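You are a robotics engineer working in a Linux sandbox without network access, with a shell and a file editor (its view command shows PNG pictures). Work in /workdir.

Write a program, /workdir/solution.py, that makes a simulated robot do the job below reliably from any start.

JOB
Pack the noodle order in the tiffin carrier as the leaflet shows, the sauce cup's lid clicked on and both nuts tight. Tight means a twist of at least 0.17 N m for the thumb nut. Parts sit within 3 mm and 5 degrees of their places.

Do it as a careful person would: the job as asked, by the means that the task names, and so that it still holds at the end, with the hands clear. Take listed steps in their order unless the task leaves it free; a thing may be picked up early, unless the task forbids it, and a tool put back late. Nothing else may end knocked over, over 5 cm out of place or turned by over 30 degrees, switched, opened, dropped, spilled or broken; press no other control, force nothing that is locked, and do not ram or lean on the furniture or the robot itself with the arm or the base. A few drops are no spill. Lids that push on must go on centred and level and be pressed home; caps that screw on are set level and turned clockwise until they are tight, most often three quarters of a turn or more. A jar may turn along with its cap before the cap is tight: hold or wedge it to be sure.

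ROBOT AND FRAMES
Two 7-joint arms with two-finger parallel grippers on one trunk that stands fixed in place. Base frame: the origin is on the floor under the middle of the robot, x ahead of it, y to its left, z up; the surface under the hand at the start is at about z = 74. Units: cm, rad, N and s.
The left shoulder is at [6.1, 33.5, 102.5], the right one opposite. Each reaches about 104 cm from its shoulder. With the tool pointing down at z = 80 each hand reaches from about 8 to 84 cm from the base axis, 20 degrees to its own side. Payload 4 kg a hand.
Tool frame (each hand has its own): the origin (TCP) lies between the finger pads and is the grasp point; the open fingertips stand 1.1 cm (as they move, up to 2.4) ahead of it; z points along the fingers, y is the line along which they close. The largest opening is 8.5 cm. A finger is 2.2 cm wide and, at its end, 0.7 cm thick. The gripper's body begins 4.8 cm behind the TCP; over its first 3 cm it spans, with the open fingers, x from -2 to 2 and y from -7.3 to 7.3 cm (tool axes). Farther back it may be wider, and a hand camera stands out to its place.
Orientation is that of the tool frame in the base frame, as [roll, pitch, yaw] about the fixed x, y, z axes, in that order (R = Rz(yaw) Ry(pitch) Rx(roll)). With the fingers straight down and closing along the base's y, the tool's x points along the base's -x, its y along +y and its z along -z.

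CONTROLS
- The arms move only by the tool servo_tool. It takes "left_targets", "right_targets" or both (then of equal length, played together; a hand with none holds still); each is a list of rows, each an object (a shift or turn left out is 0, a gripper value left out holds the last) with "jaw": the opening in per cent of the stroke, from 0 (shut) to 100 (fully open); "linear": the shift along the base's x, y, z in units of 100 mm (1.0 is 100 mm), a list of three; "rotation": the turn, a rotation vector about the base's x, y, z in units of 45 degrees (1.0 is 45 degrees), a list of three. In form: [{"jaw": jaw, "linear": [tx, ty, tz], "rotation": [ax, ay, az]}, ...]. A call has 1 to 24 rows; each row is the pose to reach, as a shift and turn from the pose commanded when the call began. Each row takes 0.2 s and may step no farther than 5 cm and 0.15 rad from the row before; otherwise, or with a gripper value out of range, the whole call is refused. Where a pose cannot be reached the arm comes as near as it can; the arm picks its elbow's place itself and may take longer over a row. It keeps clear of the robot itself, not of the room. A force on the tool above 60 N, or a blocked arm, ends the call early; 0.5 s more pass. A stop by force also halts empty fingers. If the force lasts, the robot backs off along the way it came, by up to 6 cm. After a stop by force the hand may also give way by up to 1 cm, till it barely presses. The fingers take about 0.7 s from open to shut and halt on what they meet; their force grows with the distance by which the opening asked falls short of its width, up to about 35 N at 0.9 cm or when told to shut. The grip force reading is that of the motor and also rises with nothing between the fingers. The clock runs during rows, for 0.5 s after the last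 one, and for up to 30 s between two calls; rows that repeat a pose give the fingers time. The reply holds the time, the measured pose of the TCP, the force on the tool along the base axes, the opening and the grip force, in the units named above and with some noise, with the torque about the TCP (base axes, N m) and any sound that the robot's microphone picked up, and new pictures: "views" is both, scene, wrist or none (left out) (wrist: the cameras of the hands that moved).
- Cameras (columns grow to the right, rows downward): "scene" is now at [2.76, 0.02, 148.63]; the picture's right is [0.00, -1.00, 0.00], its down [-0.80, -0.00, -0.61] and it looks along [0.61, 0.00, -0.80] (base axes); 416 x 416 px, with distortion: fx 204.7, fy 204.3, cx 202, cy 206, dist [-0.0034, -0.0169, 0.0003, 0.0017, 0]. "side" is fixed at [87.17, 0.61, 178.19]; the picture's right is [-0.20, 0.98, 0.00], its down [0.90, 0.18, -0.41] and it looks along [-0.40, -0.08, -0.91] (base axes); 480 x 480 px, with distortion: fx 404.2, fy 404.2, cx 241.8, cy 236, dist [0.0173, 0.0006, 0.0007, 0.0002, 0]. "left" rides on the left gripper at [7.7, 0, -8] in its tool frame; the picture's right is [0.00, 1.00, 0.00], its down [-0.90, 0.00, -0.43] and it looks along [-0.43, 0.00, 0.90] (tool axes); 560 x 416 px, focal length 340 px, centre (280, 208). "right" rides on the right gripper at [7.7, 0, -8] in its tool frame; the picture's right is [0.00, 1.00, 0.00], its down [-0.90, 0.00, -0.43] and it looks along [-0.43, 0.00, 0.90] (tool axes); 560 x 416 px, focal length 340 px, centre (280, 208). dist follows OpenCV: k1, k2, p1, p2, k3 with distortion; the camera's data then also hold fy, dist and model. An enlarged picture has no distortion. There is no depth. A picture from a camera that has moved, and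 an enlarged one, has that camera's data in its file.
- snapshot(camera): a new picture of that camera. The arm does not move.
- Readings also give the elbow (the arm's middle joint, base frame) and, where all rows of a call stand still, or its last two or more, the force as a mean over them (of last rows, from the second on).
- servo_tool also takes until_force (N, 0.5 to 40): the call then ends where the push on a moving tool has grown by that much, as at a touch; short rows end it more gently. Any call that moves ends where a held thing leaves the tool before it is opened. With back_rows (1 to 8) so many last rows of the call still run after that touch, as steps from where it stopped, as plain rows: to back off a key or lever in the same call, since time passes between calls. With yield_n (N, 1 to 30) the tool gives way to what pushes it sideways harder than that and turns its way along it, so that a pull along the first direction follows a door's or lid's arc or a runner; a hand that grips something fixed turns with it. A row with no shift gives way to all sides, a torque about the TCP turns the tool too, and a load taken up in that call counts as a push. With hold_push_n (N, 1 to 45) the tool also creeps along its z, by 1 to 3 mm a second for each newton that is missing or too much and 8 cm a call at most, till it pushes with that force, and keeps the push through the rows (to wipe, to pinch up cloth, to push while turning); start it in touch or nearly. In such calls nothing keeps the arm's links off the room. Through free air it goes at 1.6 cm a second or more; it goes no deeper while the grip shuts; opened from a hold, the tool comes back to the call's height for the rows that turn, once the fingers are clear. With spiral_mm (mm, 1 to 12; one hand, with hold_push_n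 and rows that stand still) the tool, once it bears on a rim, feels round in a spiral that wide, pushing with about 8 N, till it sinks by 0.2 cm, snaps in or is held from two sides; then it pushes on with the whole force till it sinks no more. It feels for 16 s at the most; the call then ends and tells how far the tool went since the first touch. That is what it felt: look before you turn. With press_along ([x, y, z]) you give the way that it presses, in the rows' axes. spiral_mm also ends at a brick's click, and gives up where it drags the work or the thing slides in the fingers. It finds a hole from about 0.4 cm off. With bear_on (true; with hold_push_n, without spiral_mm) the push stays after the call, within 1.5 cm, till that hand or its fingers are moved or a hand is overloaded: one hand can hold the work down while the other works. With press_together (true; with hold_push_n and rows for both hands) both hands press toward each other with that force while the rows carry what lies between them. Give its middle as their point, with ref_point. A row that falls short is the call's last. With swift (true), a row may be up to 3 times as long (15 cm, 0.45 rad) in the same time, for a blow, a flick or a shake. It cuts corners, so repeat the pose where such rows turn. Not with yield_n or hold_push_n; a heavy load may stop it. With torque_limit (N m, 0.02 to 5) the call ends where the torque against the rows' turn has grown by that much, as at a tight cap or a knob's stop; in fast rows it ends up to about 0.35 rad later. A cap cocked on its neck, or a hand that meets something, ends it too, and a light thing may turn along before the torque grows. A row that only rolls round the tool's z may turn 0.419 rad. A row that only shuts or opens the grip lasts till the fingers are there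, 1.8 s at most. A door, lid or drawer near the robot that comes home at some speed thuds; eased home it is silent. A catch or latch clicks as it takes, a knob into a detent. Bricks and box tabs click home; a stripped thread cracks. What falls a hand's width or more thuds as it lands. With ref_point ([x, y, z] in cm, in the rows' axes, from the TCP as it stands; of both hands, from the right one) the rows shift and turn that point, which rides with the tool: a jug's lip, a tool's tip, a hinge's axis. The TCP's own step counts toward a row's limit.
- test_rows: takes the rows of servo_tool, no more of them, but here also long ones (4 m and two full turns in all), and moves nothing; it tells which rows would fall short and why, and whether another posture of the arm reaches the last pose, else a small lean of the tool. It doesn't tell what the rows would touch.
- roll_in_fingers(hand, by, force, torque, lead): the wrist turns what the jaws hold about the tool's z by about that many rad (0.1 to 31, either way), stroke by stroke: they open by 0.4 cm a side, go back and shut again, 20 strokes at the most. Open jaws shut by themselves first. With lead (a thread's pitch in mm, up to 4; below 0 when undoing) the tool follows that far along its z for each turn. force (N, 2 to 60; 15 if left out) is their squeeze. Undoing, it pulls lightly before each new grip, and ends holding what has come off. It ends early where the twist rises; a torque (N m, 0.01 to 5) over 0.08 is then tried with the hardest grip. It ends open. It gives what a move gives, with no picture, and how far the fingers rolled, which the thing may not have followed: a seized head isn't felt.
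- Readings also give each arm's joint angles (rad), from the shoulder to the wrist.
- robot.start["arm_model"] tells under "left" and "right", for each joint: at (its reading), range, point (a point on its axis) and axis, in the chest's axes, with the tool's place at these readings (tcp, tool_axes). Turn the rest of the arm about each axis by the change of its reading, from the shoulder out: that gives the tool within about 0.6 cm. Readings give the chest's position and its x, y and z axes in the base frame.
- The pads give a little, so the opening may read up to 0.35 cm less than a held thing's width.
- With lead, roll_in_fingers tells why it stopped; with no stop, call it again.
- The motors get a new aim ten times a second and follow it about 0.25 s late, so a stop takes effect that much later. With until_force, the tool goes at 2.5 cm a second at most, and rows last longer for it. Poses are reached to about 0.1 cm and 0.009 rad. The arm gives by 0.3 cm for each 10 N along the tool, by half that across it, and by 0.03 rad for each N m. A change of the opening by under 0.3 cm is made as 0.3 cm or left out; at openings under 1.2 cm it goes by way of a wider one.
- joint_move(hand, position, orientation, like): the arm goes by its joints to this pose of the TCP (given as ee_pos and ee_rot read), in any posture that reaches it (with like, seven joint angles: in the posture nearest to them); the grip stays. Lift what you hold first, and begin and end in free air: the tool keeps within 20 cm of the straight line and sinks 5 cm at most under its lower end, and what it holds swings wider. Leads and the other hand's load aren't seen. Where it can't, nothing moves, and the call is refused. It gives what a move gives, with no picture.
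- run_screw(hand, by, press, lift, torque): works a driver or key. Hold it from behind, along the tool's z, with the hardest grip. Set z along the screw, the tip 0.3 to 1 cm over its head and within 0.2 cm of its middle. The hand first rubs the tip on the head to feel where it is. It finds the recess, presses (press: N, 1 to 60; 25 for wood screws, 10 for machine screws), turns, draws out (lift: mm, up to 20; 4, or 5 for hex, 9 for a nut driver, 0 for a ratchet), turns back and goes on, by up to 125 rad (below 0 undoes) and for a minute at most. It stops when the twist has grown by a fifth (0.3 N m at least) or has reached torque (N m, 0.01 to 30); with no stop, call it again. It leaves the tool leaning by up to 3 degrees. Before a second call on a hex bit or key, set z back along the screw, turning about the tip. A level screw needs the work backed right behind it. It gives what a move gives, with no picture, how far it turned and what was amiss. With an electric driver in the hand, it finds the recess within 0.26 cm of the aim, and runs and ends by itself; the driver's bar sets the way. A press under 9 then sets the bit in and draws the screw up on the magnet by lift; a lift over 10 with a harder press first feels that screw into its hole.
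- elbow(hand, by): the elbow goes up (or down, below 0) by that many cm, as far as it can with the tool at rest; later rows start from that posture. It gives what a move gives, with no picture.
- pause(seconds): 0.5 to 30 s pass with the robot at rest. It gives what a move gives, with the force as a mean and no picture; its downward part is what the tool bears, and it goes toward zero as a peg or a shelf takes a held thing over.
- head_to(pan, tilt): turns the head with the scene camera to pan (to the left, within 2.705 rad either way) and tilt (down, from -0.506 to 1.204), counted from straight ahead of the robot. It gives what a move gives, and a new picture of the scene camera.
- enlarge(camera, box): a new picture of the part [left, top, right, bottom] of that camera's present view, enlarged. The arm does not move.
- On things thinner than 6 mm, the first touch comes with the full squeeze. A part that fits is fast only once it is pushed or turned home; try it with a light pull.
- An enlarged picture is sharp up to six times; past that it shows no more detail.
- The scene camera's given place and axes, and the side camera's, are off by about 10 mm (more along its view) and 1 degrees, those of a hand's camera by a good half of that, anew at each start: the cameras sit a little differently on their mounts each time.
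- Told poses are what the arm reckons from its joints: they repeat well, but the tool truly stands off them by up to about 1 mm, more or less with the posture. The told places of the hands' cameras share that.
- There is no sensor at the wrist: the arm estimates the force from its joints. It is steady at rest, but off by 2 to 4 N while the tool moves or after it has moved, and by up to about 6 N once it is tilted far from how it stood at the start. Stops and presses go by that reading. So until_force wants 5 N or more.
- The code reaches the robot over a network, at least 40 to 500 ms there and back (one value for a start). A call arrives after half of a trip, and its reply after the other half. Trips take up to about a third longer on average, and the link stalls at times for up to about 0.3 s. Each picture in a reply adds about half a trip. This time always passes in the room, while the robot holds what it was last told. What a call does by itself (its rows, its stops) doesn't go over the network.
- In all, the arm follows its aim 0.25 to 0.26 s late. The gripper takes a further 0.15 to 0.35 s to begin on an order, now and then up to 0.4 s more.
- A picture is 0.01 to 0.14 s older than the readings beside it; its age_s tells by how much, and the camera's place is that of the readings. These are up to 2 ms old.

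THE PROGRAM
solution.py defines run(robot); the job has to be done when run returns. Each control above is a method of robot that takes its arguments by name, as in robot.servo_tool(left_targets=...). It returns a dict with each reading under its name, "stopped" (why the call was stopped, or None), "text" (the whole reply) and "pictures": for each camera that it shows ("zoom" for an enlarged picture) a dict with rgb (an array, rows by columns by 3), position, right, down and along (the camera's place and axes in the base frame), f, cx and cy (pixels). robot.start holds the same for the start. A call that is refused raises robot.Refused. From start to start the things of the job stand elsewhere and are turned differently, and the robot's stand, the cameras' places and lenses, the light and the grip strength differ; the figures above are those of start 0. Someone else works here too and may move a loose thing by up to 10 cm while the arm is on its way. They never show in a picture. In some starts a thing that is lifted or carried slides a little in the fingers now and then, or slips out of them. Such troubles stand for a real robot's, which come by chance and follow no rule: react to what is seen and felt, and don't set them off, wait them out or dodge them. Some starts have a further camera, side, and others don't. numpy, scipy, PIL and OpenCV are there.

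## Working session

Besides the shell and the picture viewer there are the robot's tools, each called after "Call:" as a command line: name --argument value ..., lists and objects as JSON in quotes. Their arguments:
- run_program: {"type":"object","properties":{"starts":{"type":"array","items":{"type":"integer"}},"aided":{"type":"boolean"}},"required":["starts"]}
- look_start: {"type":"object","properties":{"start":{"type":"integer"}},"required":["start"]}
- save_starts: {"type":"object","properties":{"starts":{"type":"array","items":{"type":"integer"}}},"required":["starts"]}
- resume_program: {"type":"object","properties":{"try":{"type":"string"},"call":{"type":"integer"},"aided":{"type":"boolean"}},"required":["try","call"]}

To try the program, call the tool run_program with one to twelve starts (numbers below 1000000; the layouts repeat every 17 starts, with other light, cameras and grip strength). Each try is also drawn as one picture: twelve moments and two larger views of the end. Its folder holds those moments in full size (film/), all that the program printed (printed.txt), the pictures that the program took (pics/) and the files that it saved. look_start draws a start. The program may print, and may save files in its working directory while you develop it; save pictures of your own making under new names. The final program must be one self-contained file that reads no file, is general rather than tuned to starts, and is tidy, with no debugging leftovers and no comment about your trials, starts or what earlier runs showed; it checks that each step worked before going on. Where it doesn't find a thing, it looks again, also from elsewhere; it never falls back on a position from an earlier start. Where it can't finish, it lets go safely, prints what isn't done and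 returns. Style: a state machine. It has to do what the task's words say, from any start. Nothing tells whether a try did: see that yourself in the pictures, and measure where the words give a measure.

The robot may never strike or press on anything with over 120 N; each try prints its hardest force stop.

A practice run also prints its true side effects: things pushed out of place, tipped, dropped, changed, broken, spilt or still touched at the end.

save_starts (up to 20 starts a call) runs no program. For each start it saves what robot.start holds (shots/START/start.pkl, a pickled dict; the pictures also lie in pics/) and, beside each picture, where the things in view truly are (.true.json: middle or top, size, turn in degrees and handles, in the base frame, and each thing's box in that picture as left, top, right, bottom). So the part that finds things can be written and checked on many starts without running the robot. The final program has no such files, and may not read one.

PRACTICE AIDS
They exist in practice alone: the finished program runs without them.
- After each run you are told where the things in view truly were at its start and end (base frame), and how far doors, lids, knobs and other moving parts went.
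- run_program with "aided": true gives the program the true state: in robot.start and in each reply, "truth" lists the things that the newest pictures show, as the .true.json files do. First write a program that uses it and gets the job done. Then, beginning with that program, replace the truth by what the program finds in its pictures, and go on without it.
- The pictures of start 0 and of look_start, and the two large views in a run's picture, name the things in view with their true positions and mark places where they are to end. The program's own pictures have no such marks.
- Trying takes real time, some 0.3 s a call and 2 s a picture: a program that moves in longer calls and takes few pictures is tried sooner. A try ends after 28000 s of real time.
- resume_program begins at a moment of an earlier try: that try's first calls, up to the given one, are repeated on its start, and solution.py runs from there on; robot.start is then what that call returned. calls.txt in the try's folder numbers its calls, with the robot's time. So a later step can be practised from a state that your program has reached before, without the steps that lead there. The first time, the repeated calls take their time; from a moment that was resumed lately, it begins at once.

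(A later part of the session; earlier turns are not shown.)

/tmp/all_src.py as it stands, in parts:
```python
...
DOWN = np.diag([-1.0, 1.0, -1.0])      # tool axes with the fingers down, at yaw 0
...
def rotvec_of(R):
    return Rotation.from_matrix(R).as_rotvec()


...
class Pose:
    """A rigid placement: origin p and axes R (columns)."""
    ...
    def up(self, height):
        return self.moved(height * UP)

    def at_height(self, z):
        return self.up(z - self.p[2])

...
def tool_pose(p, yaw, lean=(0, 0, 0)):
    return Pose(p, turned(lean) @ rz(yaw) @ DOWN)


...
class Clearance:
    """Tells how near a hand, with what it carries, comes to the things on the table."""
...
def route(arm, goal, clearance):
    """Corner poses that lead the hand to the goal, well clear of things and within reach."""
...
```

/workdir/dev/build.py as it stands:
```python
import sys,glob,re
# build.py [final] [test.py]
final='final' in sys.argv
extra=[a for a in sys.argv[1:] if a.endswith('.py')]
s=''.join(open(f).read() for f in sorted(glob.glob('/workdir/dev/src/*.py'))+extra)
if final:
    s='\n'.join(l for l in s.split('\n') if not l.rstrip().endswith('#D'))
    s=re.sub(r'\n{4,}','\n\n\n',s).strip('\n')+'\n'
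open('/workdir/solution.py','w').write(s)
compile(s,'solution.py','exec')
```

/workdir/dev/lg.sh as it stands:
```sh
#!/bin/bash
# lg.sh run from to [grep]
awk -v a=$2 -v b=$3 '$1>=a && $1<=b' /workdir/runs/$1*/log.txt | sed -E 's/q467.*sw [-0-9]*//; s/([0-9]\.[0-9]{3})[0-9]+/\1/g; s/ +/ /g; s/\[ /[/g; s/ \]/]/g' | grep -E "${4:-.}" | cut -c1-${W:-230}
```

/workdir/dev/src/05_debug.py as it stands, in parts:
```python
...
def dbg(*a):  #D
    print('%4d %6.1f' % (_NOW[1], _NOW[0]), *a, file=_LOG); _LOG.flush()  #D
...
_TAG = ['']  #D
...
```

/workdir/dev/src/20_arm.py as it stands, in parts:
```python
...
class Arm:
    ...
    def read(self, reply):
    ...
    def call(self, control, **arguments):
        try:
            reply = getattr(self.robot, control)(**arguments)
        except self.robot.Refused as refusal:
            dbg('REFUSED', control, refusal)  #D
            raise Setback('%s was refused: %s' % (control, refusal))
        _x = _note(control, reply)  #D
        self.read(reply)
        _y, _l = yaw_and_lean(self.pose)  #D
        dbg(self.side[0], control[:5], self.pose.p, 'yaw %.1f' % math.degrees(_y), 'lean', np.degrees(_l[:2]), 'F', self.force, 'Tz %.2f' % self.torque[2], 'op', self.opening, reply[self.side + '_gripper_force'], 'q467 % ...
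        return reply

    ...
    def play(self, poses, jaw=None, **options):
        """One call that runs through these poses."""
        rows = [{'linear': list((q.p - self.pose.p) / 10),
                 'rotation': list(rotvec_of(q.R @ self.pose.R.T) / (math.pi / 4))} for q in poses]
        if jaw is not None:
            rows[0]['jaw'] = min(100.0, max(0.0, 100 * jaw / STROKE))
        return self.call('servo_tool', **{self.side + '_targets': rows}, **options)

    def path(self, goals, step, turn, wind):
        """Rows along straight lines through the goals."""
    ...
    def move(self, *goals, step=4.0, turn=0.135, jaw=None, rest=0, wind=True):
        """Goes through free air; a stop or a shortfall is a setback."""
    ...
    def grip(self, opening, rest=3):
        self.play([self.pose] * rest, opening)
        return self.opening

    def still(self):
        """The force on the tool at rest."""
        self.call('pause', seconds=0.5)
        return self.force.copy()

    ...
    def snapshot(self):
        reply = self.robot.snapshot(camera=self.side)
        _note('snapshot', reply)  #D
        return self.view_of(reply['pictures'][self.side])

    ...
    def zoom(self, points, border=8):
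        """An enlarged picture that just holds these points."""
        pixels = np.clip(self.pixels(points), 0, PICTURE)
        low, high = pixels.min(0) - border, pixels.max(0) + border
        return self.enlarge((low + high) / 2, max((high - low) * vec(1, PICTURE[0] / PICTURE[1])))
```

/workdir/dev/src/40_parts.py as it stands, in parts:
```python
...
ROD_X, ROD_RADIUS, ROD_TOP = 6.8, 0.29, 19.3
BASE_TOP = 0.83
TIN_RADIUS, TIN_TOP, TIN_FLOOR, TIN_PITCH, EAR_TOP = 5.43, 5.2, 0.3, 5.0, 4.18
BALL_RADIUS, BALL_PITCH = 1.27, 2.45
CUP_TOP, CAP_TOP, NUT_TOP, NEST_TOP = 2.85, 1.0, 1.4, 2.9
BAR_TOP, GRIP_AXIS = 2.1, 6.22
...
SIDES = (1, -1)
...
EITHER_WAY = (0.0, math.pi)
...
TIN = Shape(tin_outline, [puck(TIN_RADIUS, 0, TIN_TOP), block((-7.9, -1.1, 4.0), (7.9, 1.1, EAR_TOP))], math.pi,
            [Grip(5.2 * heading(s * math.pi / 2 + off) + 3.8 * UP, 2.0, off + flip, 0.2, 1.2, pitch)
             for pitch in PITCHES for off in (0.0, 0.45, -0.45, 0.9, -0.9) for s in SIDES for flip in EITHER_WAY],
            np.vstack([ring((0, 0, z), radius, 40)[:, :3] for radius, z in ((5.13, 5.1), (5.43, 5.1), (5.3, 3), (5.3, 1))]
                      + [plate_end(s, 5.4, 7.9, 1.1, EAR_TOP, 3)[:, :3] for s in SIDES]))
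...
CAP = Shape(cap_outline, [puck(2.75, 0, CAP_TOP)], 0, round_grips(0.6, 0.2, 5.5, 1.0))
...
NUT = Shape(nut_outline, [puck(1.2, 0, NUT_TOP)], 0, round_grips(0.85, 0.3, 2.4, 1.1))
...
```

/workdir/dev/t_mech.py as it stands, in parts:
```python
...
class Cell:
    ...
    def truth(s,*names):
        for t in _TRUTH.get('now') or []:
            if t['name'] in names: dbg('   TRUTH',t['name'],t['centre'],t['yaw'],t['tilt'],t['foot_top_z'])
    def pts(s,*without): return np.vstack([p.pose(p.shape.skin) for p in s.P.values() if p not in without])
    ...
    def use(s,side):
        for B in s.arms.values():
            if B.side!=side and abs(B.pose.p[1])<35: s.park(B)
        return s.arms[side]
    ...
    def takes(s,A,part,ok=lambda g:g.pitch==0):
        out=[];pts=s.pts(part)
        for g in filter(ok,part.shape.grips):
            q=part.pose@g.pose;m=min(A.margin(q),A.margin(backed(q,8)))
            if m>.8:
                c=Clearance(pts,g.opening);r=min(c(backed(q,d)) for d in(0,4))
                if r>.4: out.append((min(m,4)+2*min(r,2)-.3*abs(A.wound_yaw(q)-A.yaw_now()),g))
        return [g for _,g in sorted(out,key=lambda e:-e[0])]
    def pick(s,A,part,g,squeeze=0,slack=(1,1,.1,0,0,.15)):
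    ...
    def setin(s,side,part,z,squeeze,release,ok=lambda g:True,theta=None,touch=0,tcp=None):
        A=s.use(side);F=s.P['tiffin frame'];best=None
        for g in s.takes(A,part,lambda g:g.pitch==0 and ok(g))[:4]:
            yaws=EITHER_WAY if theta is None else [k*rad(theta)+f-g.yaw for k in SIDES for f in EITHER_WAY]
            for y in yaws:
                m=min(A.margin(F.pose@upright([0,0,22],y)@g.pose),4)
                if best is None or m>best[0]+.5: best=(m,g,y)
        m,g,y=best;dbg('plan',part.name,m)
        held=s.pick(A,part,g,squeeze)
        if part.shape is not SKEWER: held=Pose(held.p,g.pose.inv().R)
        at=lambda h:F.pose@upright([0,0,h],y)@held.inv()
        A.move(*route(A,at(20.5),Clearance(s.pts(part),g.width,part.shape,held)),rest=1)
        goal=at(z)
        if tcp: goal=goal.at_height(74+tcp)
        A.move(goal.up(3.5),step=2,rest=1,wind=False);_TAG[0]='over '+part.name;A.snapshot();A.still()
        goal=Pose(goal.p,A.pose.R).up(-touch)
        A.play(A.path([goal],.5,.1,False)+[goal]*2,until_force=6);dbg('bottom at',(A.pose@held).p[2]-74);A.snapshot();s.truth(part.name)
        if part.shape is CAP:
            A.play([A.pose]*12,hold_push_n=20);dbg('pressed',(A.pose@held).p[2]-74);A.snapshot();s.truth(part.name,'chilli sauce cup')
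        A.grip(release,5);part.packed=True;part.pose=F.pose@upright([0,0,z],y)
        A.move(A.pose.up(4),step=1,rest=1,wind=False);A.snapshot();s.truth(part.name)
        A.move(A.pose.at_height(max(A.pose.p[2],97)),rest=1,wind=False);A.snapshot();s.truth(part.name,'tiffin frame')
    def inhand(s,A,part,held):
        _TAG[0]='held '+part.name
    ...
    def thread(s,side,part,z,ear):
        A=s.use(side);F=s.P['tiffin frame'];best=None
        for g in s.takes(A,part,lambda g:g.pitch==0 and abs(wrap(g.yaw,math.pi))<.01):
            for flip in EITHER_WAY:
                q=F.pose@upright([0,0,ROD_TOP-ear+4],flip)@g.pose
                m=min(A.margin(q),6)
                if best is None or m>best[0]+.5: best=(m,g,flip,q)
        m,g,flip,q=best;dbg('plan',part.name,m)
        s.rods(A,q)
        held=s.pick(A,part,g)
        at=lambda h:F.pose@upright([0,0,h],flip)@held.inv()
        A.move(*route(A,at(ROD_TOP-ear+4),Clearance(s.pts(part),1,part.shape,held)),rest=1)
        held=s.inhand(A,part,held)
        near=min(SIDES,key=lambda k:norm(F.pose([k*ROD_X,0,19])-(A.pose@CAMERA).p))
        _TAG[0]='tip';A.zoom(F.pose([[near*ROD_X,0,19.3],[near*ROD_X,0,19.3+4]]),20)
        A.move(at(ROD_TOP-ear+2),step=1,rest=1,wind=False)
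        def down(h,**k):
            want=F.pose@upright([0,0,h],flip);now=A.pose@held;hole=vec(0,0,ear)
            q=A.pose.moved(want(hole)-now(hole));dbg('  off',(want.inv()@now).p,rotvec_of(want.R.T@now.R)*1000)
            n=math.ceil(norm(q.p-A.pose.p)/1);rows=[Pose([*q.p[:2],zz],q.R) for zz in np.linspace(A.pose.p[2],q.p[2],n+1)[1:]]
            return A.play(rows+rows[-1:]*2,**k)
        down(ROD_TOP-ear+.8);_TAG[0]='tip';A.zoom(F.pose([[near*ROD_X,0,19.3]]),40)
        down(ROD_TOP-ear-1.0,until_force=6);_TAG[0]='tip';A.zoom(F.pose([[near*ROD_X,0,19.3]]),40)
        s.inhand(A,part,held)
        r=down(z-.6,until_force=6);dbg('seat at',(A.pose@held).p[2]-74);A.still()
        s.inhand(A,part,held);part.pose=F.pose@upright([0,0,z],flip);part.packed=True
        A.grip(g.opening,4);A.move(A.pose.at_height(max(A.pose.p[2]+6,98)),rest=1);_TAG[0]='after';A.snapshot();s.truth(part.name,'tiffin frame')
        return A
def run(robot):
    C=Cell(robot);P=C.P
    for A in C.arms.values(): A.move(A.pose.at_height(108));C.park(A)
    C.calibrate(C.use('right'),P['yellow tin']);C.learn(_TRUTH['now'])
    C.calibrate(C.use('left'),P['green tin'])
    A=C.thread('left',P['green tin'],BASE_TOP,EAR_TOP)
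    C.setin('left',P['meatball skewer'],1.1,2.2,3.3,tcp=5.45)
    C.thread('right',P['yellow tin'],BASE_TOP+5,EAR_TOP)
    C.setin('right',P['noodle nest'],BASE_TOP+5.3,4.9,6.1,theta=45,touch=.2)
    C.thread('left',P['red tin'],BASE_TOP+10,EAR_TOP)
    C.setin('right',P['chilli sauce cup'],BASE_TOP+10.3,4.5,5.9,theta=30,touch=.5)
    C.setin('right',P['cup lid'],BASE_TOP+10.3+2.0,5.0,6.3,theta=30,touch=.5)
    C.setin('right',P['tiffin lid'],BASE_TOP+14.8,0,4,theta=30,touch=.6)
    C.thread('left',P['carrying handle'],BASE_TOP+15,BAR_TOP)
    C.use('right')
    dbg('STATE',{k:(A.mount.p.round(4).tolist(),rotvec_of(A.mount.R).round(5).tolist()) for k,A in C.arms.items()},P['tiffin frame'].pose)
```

View /workdir/pics/m.png

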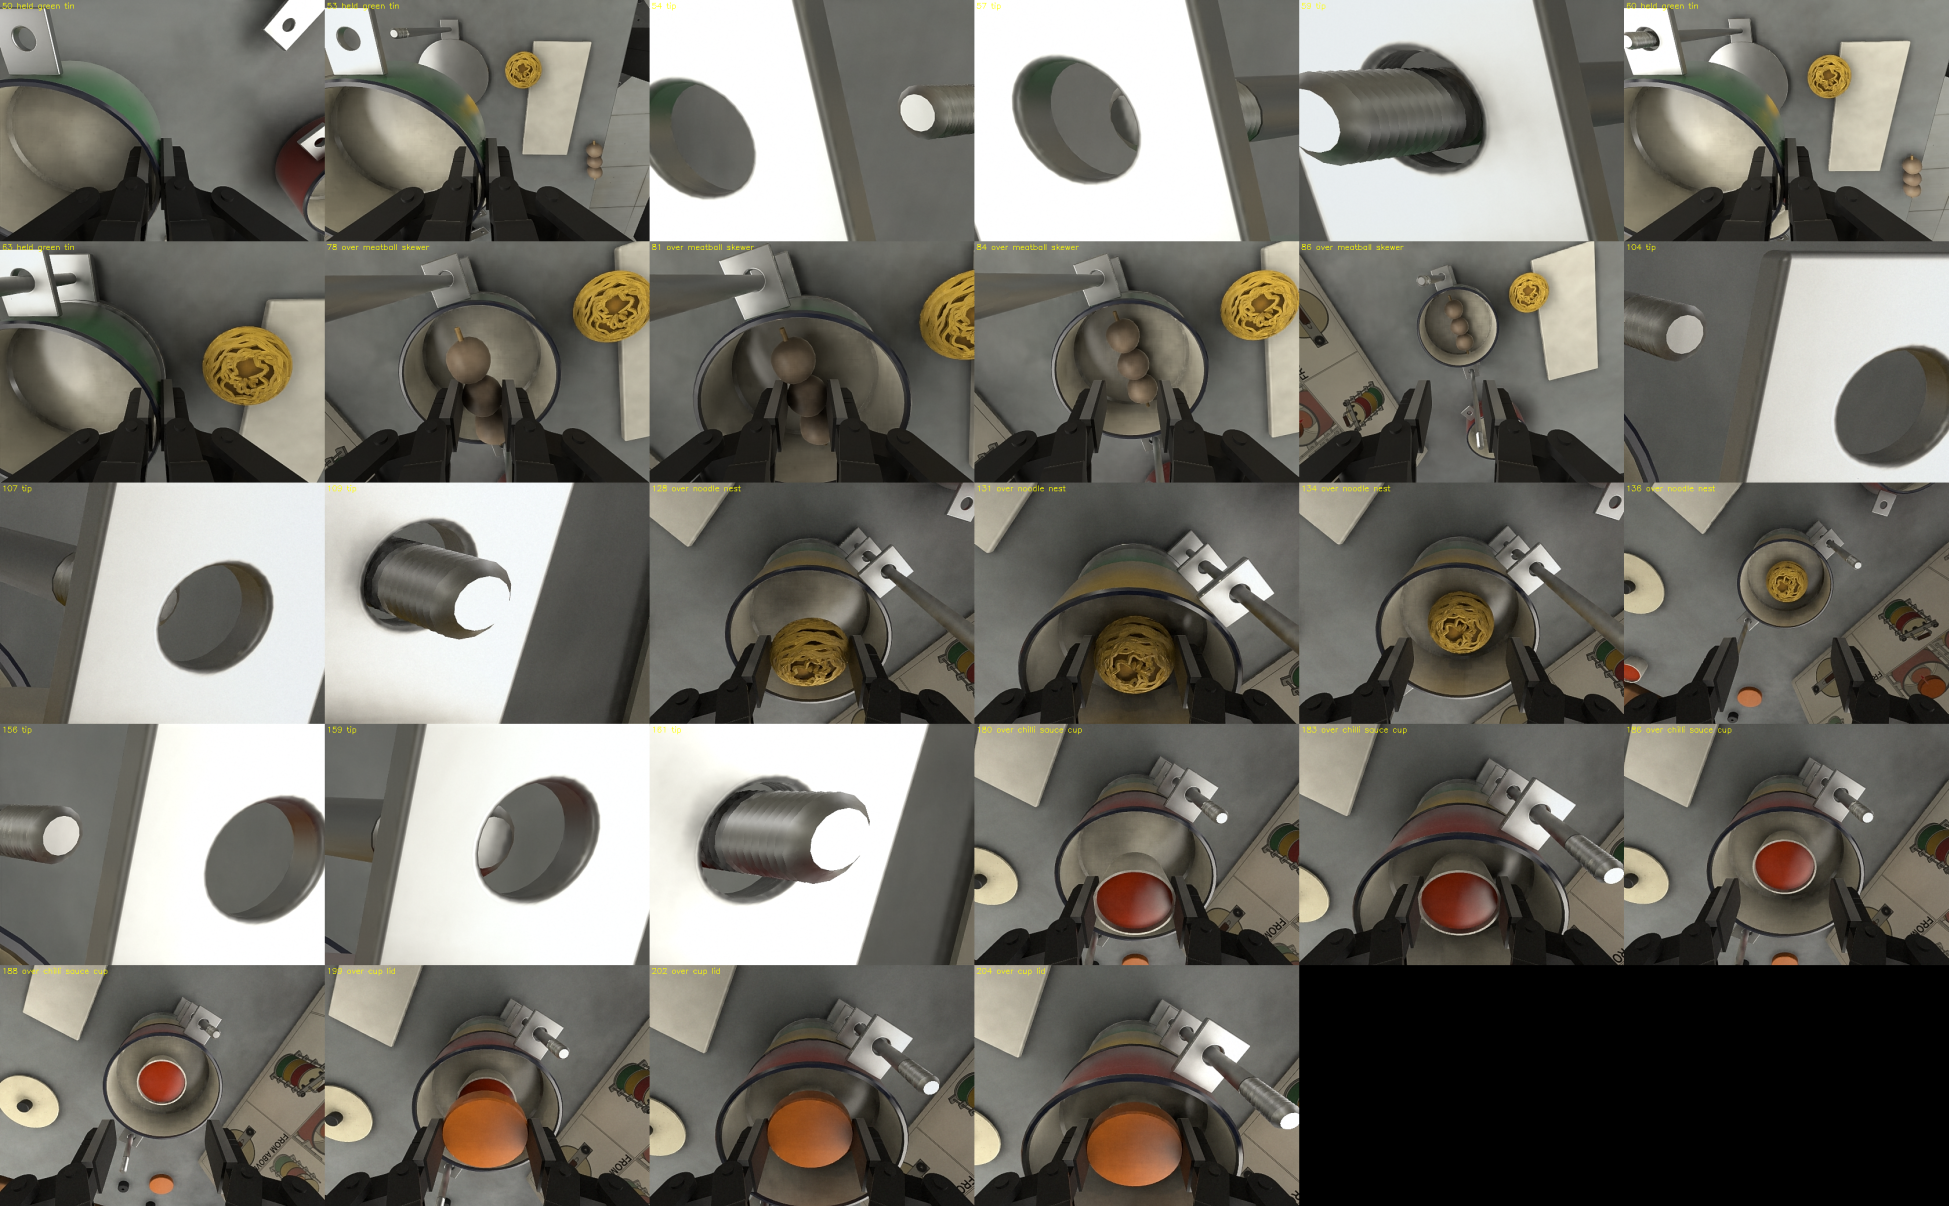

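```bash
cd /workdir/dev
python3 - <<'EOF'
p='src/40_parts.py'
s=open(p).read()
s=s.replace("5.43, 5.2, 0.3, 5.0, 4.18","5.43, 5.2, 0.7, 4.8, 4.18")
open(p,'w').write(s)
s=open('t_mech.py').read()
s=s.replace("r=down(z-.6,until_force=6)","r=down(z-(.1 if part.shape is TIN else 1),until_force=6)")
s=s.replace('''        if part.shape is CAP:
            A.play([A.pose]*12,hold_push_n=20);dbg('pressed',(A.pose@held).p[2]-74);A.snapshot();s.truth(part.name,'chilli sauce cup')
''','')
s=s.replace('''        A.move(A.pose.at_height(max(A.pose.p[2],97))''','''        if part.shape is CAP:
            A.grip(0,5);top=Pose(F.pose([0,0,z+CAP_TOP+2.44]),A.pose.R)
            A.move(top.up(.6),step=1,rest=1,wind=False)
            for f in (8,8,8):
                A.play(A.path([A.pose.up(-1.6)],.2,.1,False),until_force=f);A.still();A.snapshot();s.truth(part.name,'chilli sauce cup')
        A.move(A.pose.at_height(max(A.pose.p[2],97))''')
a=s.index("    C.setin('left',P['meatball")
s=s[:a]+'''    Z=lambda k:BASE_TOP+k*TIN_PITCH
    C.setin('left',P['meatball skewer'],Z(0)+.7,2.2,3.3,tcp=5.4)
    C.thread('right',P['yellow tin'],Z(1),EAR_TOP)
    C.setin('right',P['noodle nest'],Z(1)+.7,4.9,6.1,theta=45,touch=.0)
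    C.thread('left',P['red tin'],Z(2),EAR_TOP)
    C.setin('right',P['chilli sauce cup'],Z(2)+.7,4.5,5.9,theta=30,touch=.1)
    C.setin('right',P['cup lid'],Z(2)+.7+2.2,5.2,6.3,theta=30,touch=.1)
    C.setin('right',P['tiffin lid'],Z(3),0,4,theta=30,touch=.6)
    C.thread('left',P['carrying handle'],Z(3)+.8,BAR_TOP)
    A=C.use('right');F=P['tiffin frame'].pose
    dbg('STATE',{k:(A.mount.p.round(4).tolist(),rotvec_of(A.mount.R).round(5).tolist()) for k,A in C.arms.items()},F)
    k=min(SIDES,key=lambda k:F([k,0,0])[1]);q=max((F@tool_pose([k*ROD_X,0,24],y) for y in EITHER_WAY),key=A.margin)
    A.move(*route(A,q,Clearance(C.pts(),8.5)),jaw=8.6,rest=1);_TAG[0]='nut';A.snapshot();A.zoom(F([[k*ROD_X,0,19]]),40)
    part=P['nut0'];held=C.pick(A,part,C.takes(A,part)[0])
    held=Pose(held.p,DOWN);at=lambda h:Pose(F([k*ROD_X,0,h])-q.R@held.p,q.R)
    A.move(*route(A,at(22),Clearance(C.pts(part),2.4,NUT,held)),rest=1);A.snapshot();A.zoom(F([[k*ROD_X,0,19],[k*ROD_X,0,23]]),30)
    A.move(at(20),step=1,rest=1);A.zoom(F([[k*ROD_X,0,19],[k*ROD_X,0,21]]),30);dbg('HELD',held.p,F([k*ROD_X,0,0]))
'''
open('t_mech.py','w').write(s)
p='src/20_arm.py'
s=open(p).read()
s=s.replace("reply['stopped'] or '', _x)","_x.replace('the force on the tool changed by as much as was asked; the commanded pose now lies on the row\\'s line, as far along as the tool got', 'TOUCH'))")
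open(p,'w').write(s)
EOF
cd .. && python3 dev/build.py dev/t_mech.py
```

```text
(no output)
```

Call:
run_program --starts '[1]' --aided true

```text
start 1: the program crashed; ended at 209 s after 127 calls; force stops 0; side effects: tf noodles is still touched; tf yellow is still touched; tf noodles does not stay where it was left; tf yellow does not stay where it was left; picture: runs/015_start1/film.png
truly, at the start (base frame, cm): tiffin frame middle [61.9, -5.2, 83.6], turned -93.0 degrees; green tin middle [43.9, 29.0, 76.6], turned -113.0 degrees; yellow tin middle [60.0, -25.6, 76.6], turned -78.0 degrees; red tin middle [62.5, 15.4, 76.6], turned -64.0 degrees; meatball skewer middle [37.1, 12.1, 75.3], turned -79.0 degrees; noodle nest middle [51.1, -5.8, 75.9], turned -116.0 degrees; chilli sauce cup middle [52.0, -41.4, 75.4], turned -110.0 degrees; tiffin lid middle [44.4, -24.6, 75.2], turned 158.0 degrees; carrying handle middle [65.4, 33.6, 77.5], turned 31.0 degrees; cup lid middle [75.4, -33.5, 74.5], turned 173.0 degrees; thumb nut middle [76.4, -41.6, 74.7], turned 109.0 degrees; thumb nut middle [67.8, -37.7, 74.7], turned -28.0 degrees; serving board middle [45.8, 0.5, 74.4], turned -94.0 degrees
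truly, at the end (base frame, cm): tiffin frame middle [61.9, -5.2, 83.6], turned -94.0 degrees; green tin middle [61.9, -5.3, 77.4], turned 86.0 degrees; yellow tin middle [61.4, -5.3, 86.5], turned 86.0 degrees; red tin middle [62.5, 15.4, 76.6], turned -64.0 degrees; meatball skewer middle [61.8, -5.1, 76.8], turned -94.0 degrees; noodle nest middle [62.4, -5.4, 86.2], turned -139.0 degrees; chilli sauce cup middle [52.0, -41.4, 75.4], turned -110.0 degrees; tiffin lid middle [44.4, -24.6, 75.2], turned 158.0 degrees; carrying handle middle [65.4, 33.6, 77.5], turned 31.0 degrees; cup lid middle [75.4, -33.5, 74.5], turned 173.0 degrees; thumb nut middle [76.4, -41.6, 74.7], turned 109.0 degrees; thumb nut middle [67.8, -37.7, 74.7], turned -28.0 degrees; serving board middle [45.8, 0.6, 74.4], turned -94.0 degrees; leaflet middle [88.3, -2.5, 87.3], turned -88.0 degrees
Traceback (most recent call last):
  File "solution.py", line 969, in run
    C.setin('right',P['noodle nest'],Z(1)+.7,4.9,6.1,theta=45,touch=.0)
    ~~~~~~~^^^^^^^^^^^^^^^^^^^^^^^^^^^^^^^^^^^^^^^^^^^^^^^^^^^^^^^^^^^^
  File "solution.py", line 910, in setin
    A.move(goal.up(3.5),step=2,rest=1,wind=False);_TAG[0]='over '+part.name;A.snapshot();A.still()
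    ~~~~~~^^^^^^^^^^^^^^^^^^^^^^^^^^^^^^^^^^^^^^^
  File "solution.py", line 272, in move
    raise Setback('the %s arm fell short' % self.side)
<run_path>.Setback: the right arm fell short
```

```bash
cd /workdir; ls dev dev/src runs; wc -l dev/src/*.py dev/*.py
```

```text
dev:
G.pkl
G2.pkl
G_cam.pkl
G_ee.pkl
G_eepos.pkl
base.py
build.py
c1.py
c2.py
c3.py
c4.py
c5.py
g1.py
g2.py
g3.py
g4.py
g5.py
grip1.py
kin.py
lab.py
leaf.py
lg.sh
mont.py
mounts.pkl
mounts2.pkl
mounts3.pkl
off.py
src
t_cal.py
t_data.py
t_mech.py
t_q.py
tab.py
vw.py

dev/src:
05_debug.py
10_math.py
20_arm.py
30_view.py
40_parts.py
60_plan.py

runs:
002_start1
003_start0
004_start0
005_start0
006_start0
007_start0
008_start0
009_start1
009_start10
009_start11
009_start4
010_start1
010_start10
011_start0
012_start2
013_start1
014_start1
015_start1
   20 dev/src/05_debug.py
  115 dev/src/10_math.py
  185 dev/src/20_arm.py
  258 dev/src/30_view.py
  170 dev/src/40_parts.py
   80 dev/src/60_plan.py
   72 dev/base.py
   10 dev/build.py
   36 dev/c1.py
   16 dev/c2.py
   60 dev/c3.py
    9 dev/c4.py
    6 dev/c5.py
   22 dev/g1.py
   51 dev/g2.py
   27 dev/g3.py
    8 dev/g4.py
   26 dev/g5.py
   22 dev/grip1.py
   17 dev/kin.py
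   34 dev/lab.py
    5 dev/leaf.py
   16 dev/mont.py
   88 dev/off.py
   25 dev/t_cal.py
   33 dev/t_data.py
  154 dev/t_mech.py
   21 dev/t_q.py
    7 dev/tab.py
   11 dev/vw.py
 1604 total
```

```bash
cd /workdir; cat dev/src/05_debug.py dev/src/10_math.py dev/src/20_arm.py
```

```text
import pickle, time as _time  #D
import numpy as _np  #D
_np.set_printoptions(precision=2, suppress=True, linewidth=170)  #D
_LOG = open('log.txt', 'w')  #D
_NOW = [0.0, 0]  #D
_PICS = []  #D
_TRUTH = {}  #D
def dbg(*a):  #D
    print('%4d %6.1f' % (_NOW[1], _NOW[0]), *a, file=_LOG); _LOG.flush()  #D
def _note(name, r):  #D
    _NOW[1] += 1  #D
    _NOW[0] = r.get('time', _NOW[0])  #D
    if r.get('truth'): _TRUTH['now'] = r['truth']  #D
    return ' | '.join(l for l in r['text'].split('\n') if not (l.startswith(('time:', 'left_', 'right_', 'chest', 'head pan')) or 'joints allow' in l))  #D
_TAG = ['']  #D
def _keep(view, side):  #D
    with open('views.pkl', 'ab') as f:  #D
        import cv2  #D
        pickle.dump(dict(call=_NOW[1], tag=_TAG[0], png=cv2.imencode('.png', view.rgb)[1], f=view.f, c=view.centre, side=side, opening=view.opening,  #D
                         tool=(view.tool.p, view.tool.R), mount=(view.mount.p, view.mount.R), truth=_TRUTH.get('now')), f)  #D
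import itertools
import math

import cv2
import numpy as np
from scipy.spatial.transform import Rotation

# ---------------------------------------------------------------- poses

UP = np.array([0.0, 0.0, 1.0])
DOWN = np.diag([-1.0, 1.0, -1.0])      # tool axes with the fingers down, at yaw 0
TURN = 2 * math.pi
rad = math.radians


def vec(*values):
    return np.array(values, float)


def norm(v):
    return float(np.linalg.norm(v))


def unit(v):
    return v / np.maximum(np.linalg.norm(v, axis=-1, keepdims=True), 1e-9)


def wrap(angle, period=TURN):
    return (angle + period / 2) % period - period / 2


def heading(angle):
    return vec(math.cos(angle), math.sin(angle), 0)


def bearing(v):
    return math.atan2(v[1], v[0])


def turned(rotvec):
    return cv2.Rodrigues(np.array(rotvec, float))[0]


def rotvec_of(R):
    return Rotation.from_matrix(R).as_rotvec()


def rz(angle):
    return turned([0, 0, angle])


def lean_between(a, b):
    """The shortest turn, as a rotation vector, that takes direction a to b."""
    axis = np.cross(a, b)
    return unit(axis) * math.atan2(norm(axis), float(a @ b))


class Pose:
    """A rigid placement: origin p and axes R (columns)."""

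    def __init__(self, p, R=None):
        self.p = np.array(p, float)
        self.R = np.eye(3) if R is None else R

    def __matmul__(self, other):
        return Pose(self.p + self.R @ other.p, self.R @ other.R)

    def __call__(self, points):
        return np.asarray(points, float) @ self.R.T + self.p

    def inv(self):
        return Pose(-self.R.T @ self.p, self.R.T)

    def moved(self, shift):
        return Pose(self.p + shift, self.R)

    def up(self, height):
        return self.moved(height * UP)

    def at_height(self, z):
        return self.up(z - self.p[2])

    @property
    def yaw(self):
        return bearing(self.R[:, 0])

    @property
    def tilt(self):
        return math.acos(min(1.0, max(-1.0, self.R[2, 2])))

    def __repr__(self):  #D
        return '<%.2f %.2f %.2f yaw %.1f tilt %.1f>' % (*self.p, math.degrees(self.yaw), math.degrees(self.tilt))  #D


def upright(p, yaw=0.0):
    return Pose(p, rz(yaw))


def tool_pose(p, yaw, lean=(0, 0, 0)):
    return Pose(p, turned(lean) @ rz(yaw) @ DOWN)


def yaw_and_lean(pose):
    """Splits a tool pose into a turn about the vertical and a lean off it."""
    lean = lean_between(-UP, pose.R[:, 2])
    return bearing((turned(-lean) @ pose.R @ DOWN)[:, 0]), lean


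class Setback(Exception):
    """A step did not go as planned and has to be begun anew."""


class GiveUp(Exception):
    """The job cannot be finished."""


# ---------------------------------------------------------------- the arms

WRIST = 30.95            # from the wrist's centre to the TCP
UPPER_ARM, FOREARM = 42.08, 31.43
STROKE = 8.52
CAMERA = Pose([7.69, 0, -8.0], np.array([[0, -0.9027, -0.4302], [1, 0, 0], [0, -0.4302, 0.9027]]))
PICTURE = (560, 416)
FOCAL = 340.1


def tips_ahead(opening):
    """How far the fingertips stand ahead of the TCP."""
    return float(np.interp(opening, [0, 1.7, 4.3, 6.5, STROKE], [2.44, 2.44, 2.22, 1.78, 1.1]))


class Arm:
    """One arm with its gripper and hand camera."""

    def __init__(self, robot, side):
        self.robot, self.side = robot, side
        self.sign = 1 if side == 'left' else -1
        self.shoulder = vec(*robot.start['chest position']) + vec(*robot.start['arm_model'][side]['point'][1])
        self.mount = CAMERA
        self.read(robot.start)

    def read(self, reply):
        def get(name):
            return reply[self.side + '_' + name]
        self.reply = reply
        self.pose = Pose(get('ee_pos'), Rotation.from_euler('xyz', get('ee_rot')).as_matrix())
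        self.force = vec(*reply.get(self.side + '_mean force', get('wrist_force')))
        self.torque = vec(*get('torque'))
        self.opening = get('opening')
        self.joints = get('joint angles')
        self.elbow = vec(*get('elbow'))
        return reply

    def call(self, control, **arguments):
        try:
            reply = getattr(self.robot, control)(**arguments)
        except self.robot.Refused as refusal:
            dbg('REFUSED', control, refusal)  #D
            raise Setback('%s was refused: %s' % (control, refusal))
        _x = _note(control, reply)  #D
        self.read(reply)
        _y, _l = yaw_and_lean(self.pose)  #D
        dbg(self.side[0], control[:5], self.pose.p, 'yaw %.1f' % math.degrees(_y), 'lean', np.degrees(_l[:2]), 'F', self.force, 'Tz %.2f' % self.torque[2], 'op', self.opening, reply[self.side + '_gripper_force'], 'q467 %.2f %.2f %.2f sw %.0f' % (self.joints[3], self.joints[5], self.joints[6], math.degrees(self.swivel())), _x.replace('the force on the tool changed by as much as was asked; the commanded pose now lies on the row\'s line, as far along as the tool got', 'TOUCH'))  #D
        return reply

    # ---- what the arm can reach

    def wrist_of(self, pose):
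        return pose.p - WRIST * pose.R[:, 2] - self.shoulder

    def wound_yaw(self, pose):
        """The tool's yaw, counted in the one turn that the last joint covers."""
        azimuth = bearing(self.wrist_of(pose))
        return azimuth + (yaw_and_lean(pose)[0] - azimuth) % TURN

    def stretch(self, pose):
        """How much farther the arm could reach at this pose."""
        distance = norm(self.wrist_of(pose))
        return min(72.9 - distance, distance - 30)

    def margin(self, pose):
        """Room left at this pose before a joint's end, in cm of reach (10 degrees count as 2 cm)."""
        wrist, spare = self.wrist_of(pose), self.stretch(pose)
        if spare < 0:
            return spare
        distance = norm(wrist)
        bend = math.acos((distance ** 2 + FOREARM ** 2 - UPPER_ARM ** 2) / (2 * distance * FOREARM))
        elevation = math.asin(wrist[2] / distance) - bend
        forearm = heading(bearing(wrist)) * math.cos(elevation) + UP * math.sin(elevation)
        pitch_room = 2.0 - math.acos(float(forearm @ pose.R[:, 2]))
        roll_room = math.pi - 0.25 - abs(self.wound_yaw(pose) - bearing(wrist) - math.pi)
        return min(spare, 11.5 * pitch_room, 11.5 * roll_room)

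    def swivel(self):
        """How far the elbow has swung aside from straight up."""
        axis = unit(self.wrist_of(self.pose))
        elbow = self.elbow - self.shoulder
        top = unit(UP - axis * axis[2])
        return math.atan2(elbow @ np.cross(axis, top), elbow @ top)

    def raise_elbow(self):
        axis = unit(self.wrist_of(self.pose))
        elbow = self.elbow - self.shoulder
        radius = norm(elbow - axis * (elbow @ axis))
        sunk = radius * (1 - math.cos(self.swivel()))
        if sunk > 1.5:
            self.call('elbow', hand=self.side, by=sunk)

    # ---- moves

    def yaw_now(self):
        guess = bearing(self.wrist_of(self.pose)) + math.pi - self.sign * self.joints[6]
        return guess + wrap(yaw_and_lean(self.pose)[0] - guess)

    def play(self, poses, jaw=None, **options):
        """One call that runs through these poses."""
        rows = [{'linear': list((q.p - self.pose.p) / 10),
                 'rotation': list(rotvec_of(q.R @ self.pose.R.T) / (math.pi / 4))} for q in poses]
        if jaw is not None:
            rows[0]['jaw'] = min(100.0, max(0.0, 100 * jaw / STROKE))
        return self.call('servo_tool', **{self.side + '_targets': rows}, **options)

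    def path(self, goals, step, turn, wind):
        """Rows along straight lines through the goals."""
        rows, p = [], self.pose.p
        yaw, lean = self.yaw_now(), yaw_and_lean(self.pose)[1]
        for goal in goals:
            goal_yaw, goal_lean = yaw_and_lean(goal)
            goal_yaw = yaw + wrap(goal_yaw - yaw)
            if wind and norm(goal.R - (rows[-1] if rows else self.pose).R) > 0.05:
                goal_yaw = self.wound_yaw(goal)
            angle = math.hypot(goal_yaw - yaw, norm(goal_lean - lean)) * 1.04
            count = max(1, math.ceil(max(norm(goal.p - p) / step, angle / turn)))
            for share in np.arange(1, count + 1) / count:
                rows.append(tool_pose(p + share * (goal.p - p), yaw + share * (goal_yaw - yaw),
                                      lean + share * (goal_lean - lean)))
            p, yaw, lean = goal.p, goal_yaw, goal_lean
        return rows

    def move(self, *goals, step=4.0, turn=0.135, jaw=None, rest=0, wind=True):
        """Goes through free air; a stop or a shortfall is a setback."""
        rows = self.path(goals, step, turn, wind)
        rows += rows[-1:] * rest
        while rows:
            size = math.ceil(len(rows) / math.ceil(len(rows) / 24))
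            part, rows = rows[:size], rows[size:]
            reply = self.play(part, jaw)
            jaw = None
            if reply['stopped']:
                raise Setback('the %s arm was stopped: %s' % (self.side, reply['stopped']))
            if norm(self.pose.p - part[-1].p) > 0.8 or norm(rotvec_of(self.pose.R @ part[-1].R.T)) > 0.05:
                raise Setback('the %s arm fell short' % self.side)

    def settle(self, goal, point=(0, 0, 0), within=0.03, angle=0.003):
        """Trims the pose until the given point of the tool stands where it should."""
        for _ in range(4):
            dbg('   settle', self.pose(point) - goal(point), rotvec_of(self.pose.R @ goal.R.T) * 1000)  #D
            if norm(self.pose(point) - goal(point)) < within and norm(rotvec_of(self.pose.R @ goal.R.T)) < angle:
                return
            self.move(goal, step=1.0, rest=1, wind=False)

    def grip(self, opening, rest=3):
        self.play([self.pose] * rest, opening)
        return self.opening

    def still(self):
        """The force on the tool at rest."""
        self.call('pause', seconds=0.5)
        return self.force.copy()

    # ---- pictures

    def view_of(self, picture):
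        view = View(picture, self.pose, self.mount, self.opening)
        _keep(view, self.side)  #D
        return view

    def snapshot(self):
        reply = self.robot.snapshot(camera=self.side)
        _note('snapshot', reply)  #D
        return self.view_of(reply['pictures'][self.side])

    def pixels(self, points):
        q = (self.pose @ self.mount).inv()(points)
        return vec(*PICTURE) / 2 + FOCAL * q[..., :2] / np.maximum(q[..., 2:], 0.1)

    def enlarge(self, centre, width):
        width = min(max(width, PICTURE[0] / 6), PICTURE[0])
        half = vec(*PICTURE) * width / PICTURE[0] / 2
        centre = np.clip(centre, half, vec(*PICTURE) - half)
        reply = self.robot.enlarge(camera=self.side, box=[int(round(v)) for v in (*(centre - half), *(centre + half))])
        _note('enlarge', reply)  #D
        return self.view_of(reply['pictures']['zoom'])

    def zoom(self, points, border=8):
        """An enlarged picture that just holds these points."""
        pixels = np.clip(self.pixels(points), 0, PICTURE)
        low, high = pixels.min(0) - border, pixels.max(0) + border
        return self.enlarge((low + high) / 2, max((high - low) * vec(1, PICTURE[0] / PICTURE[1])))
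```

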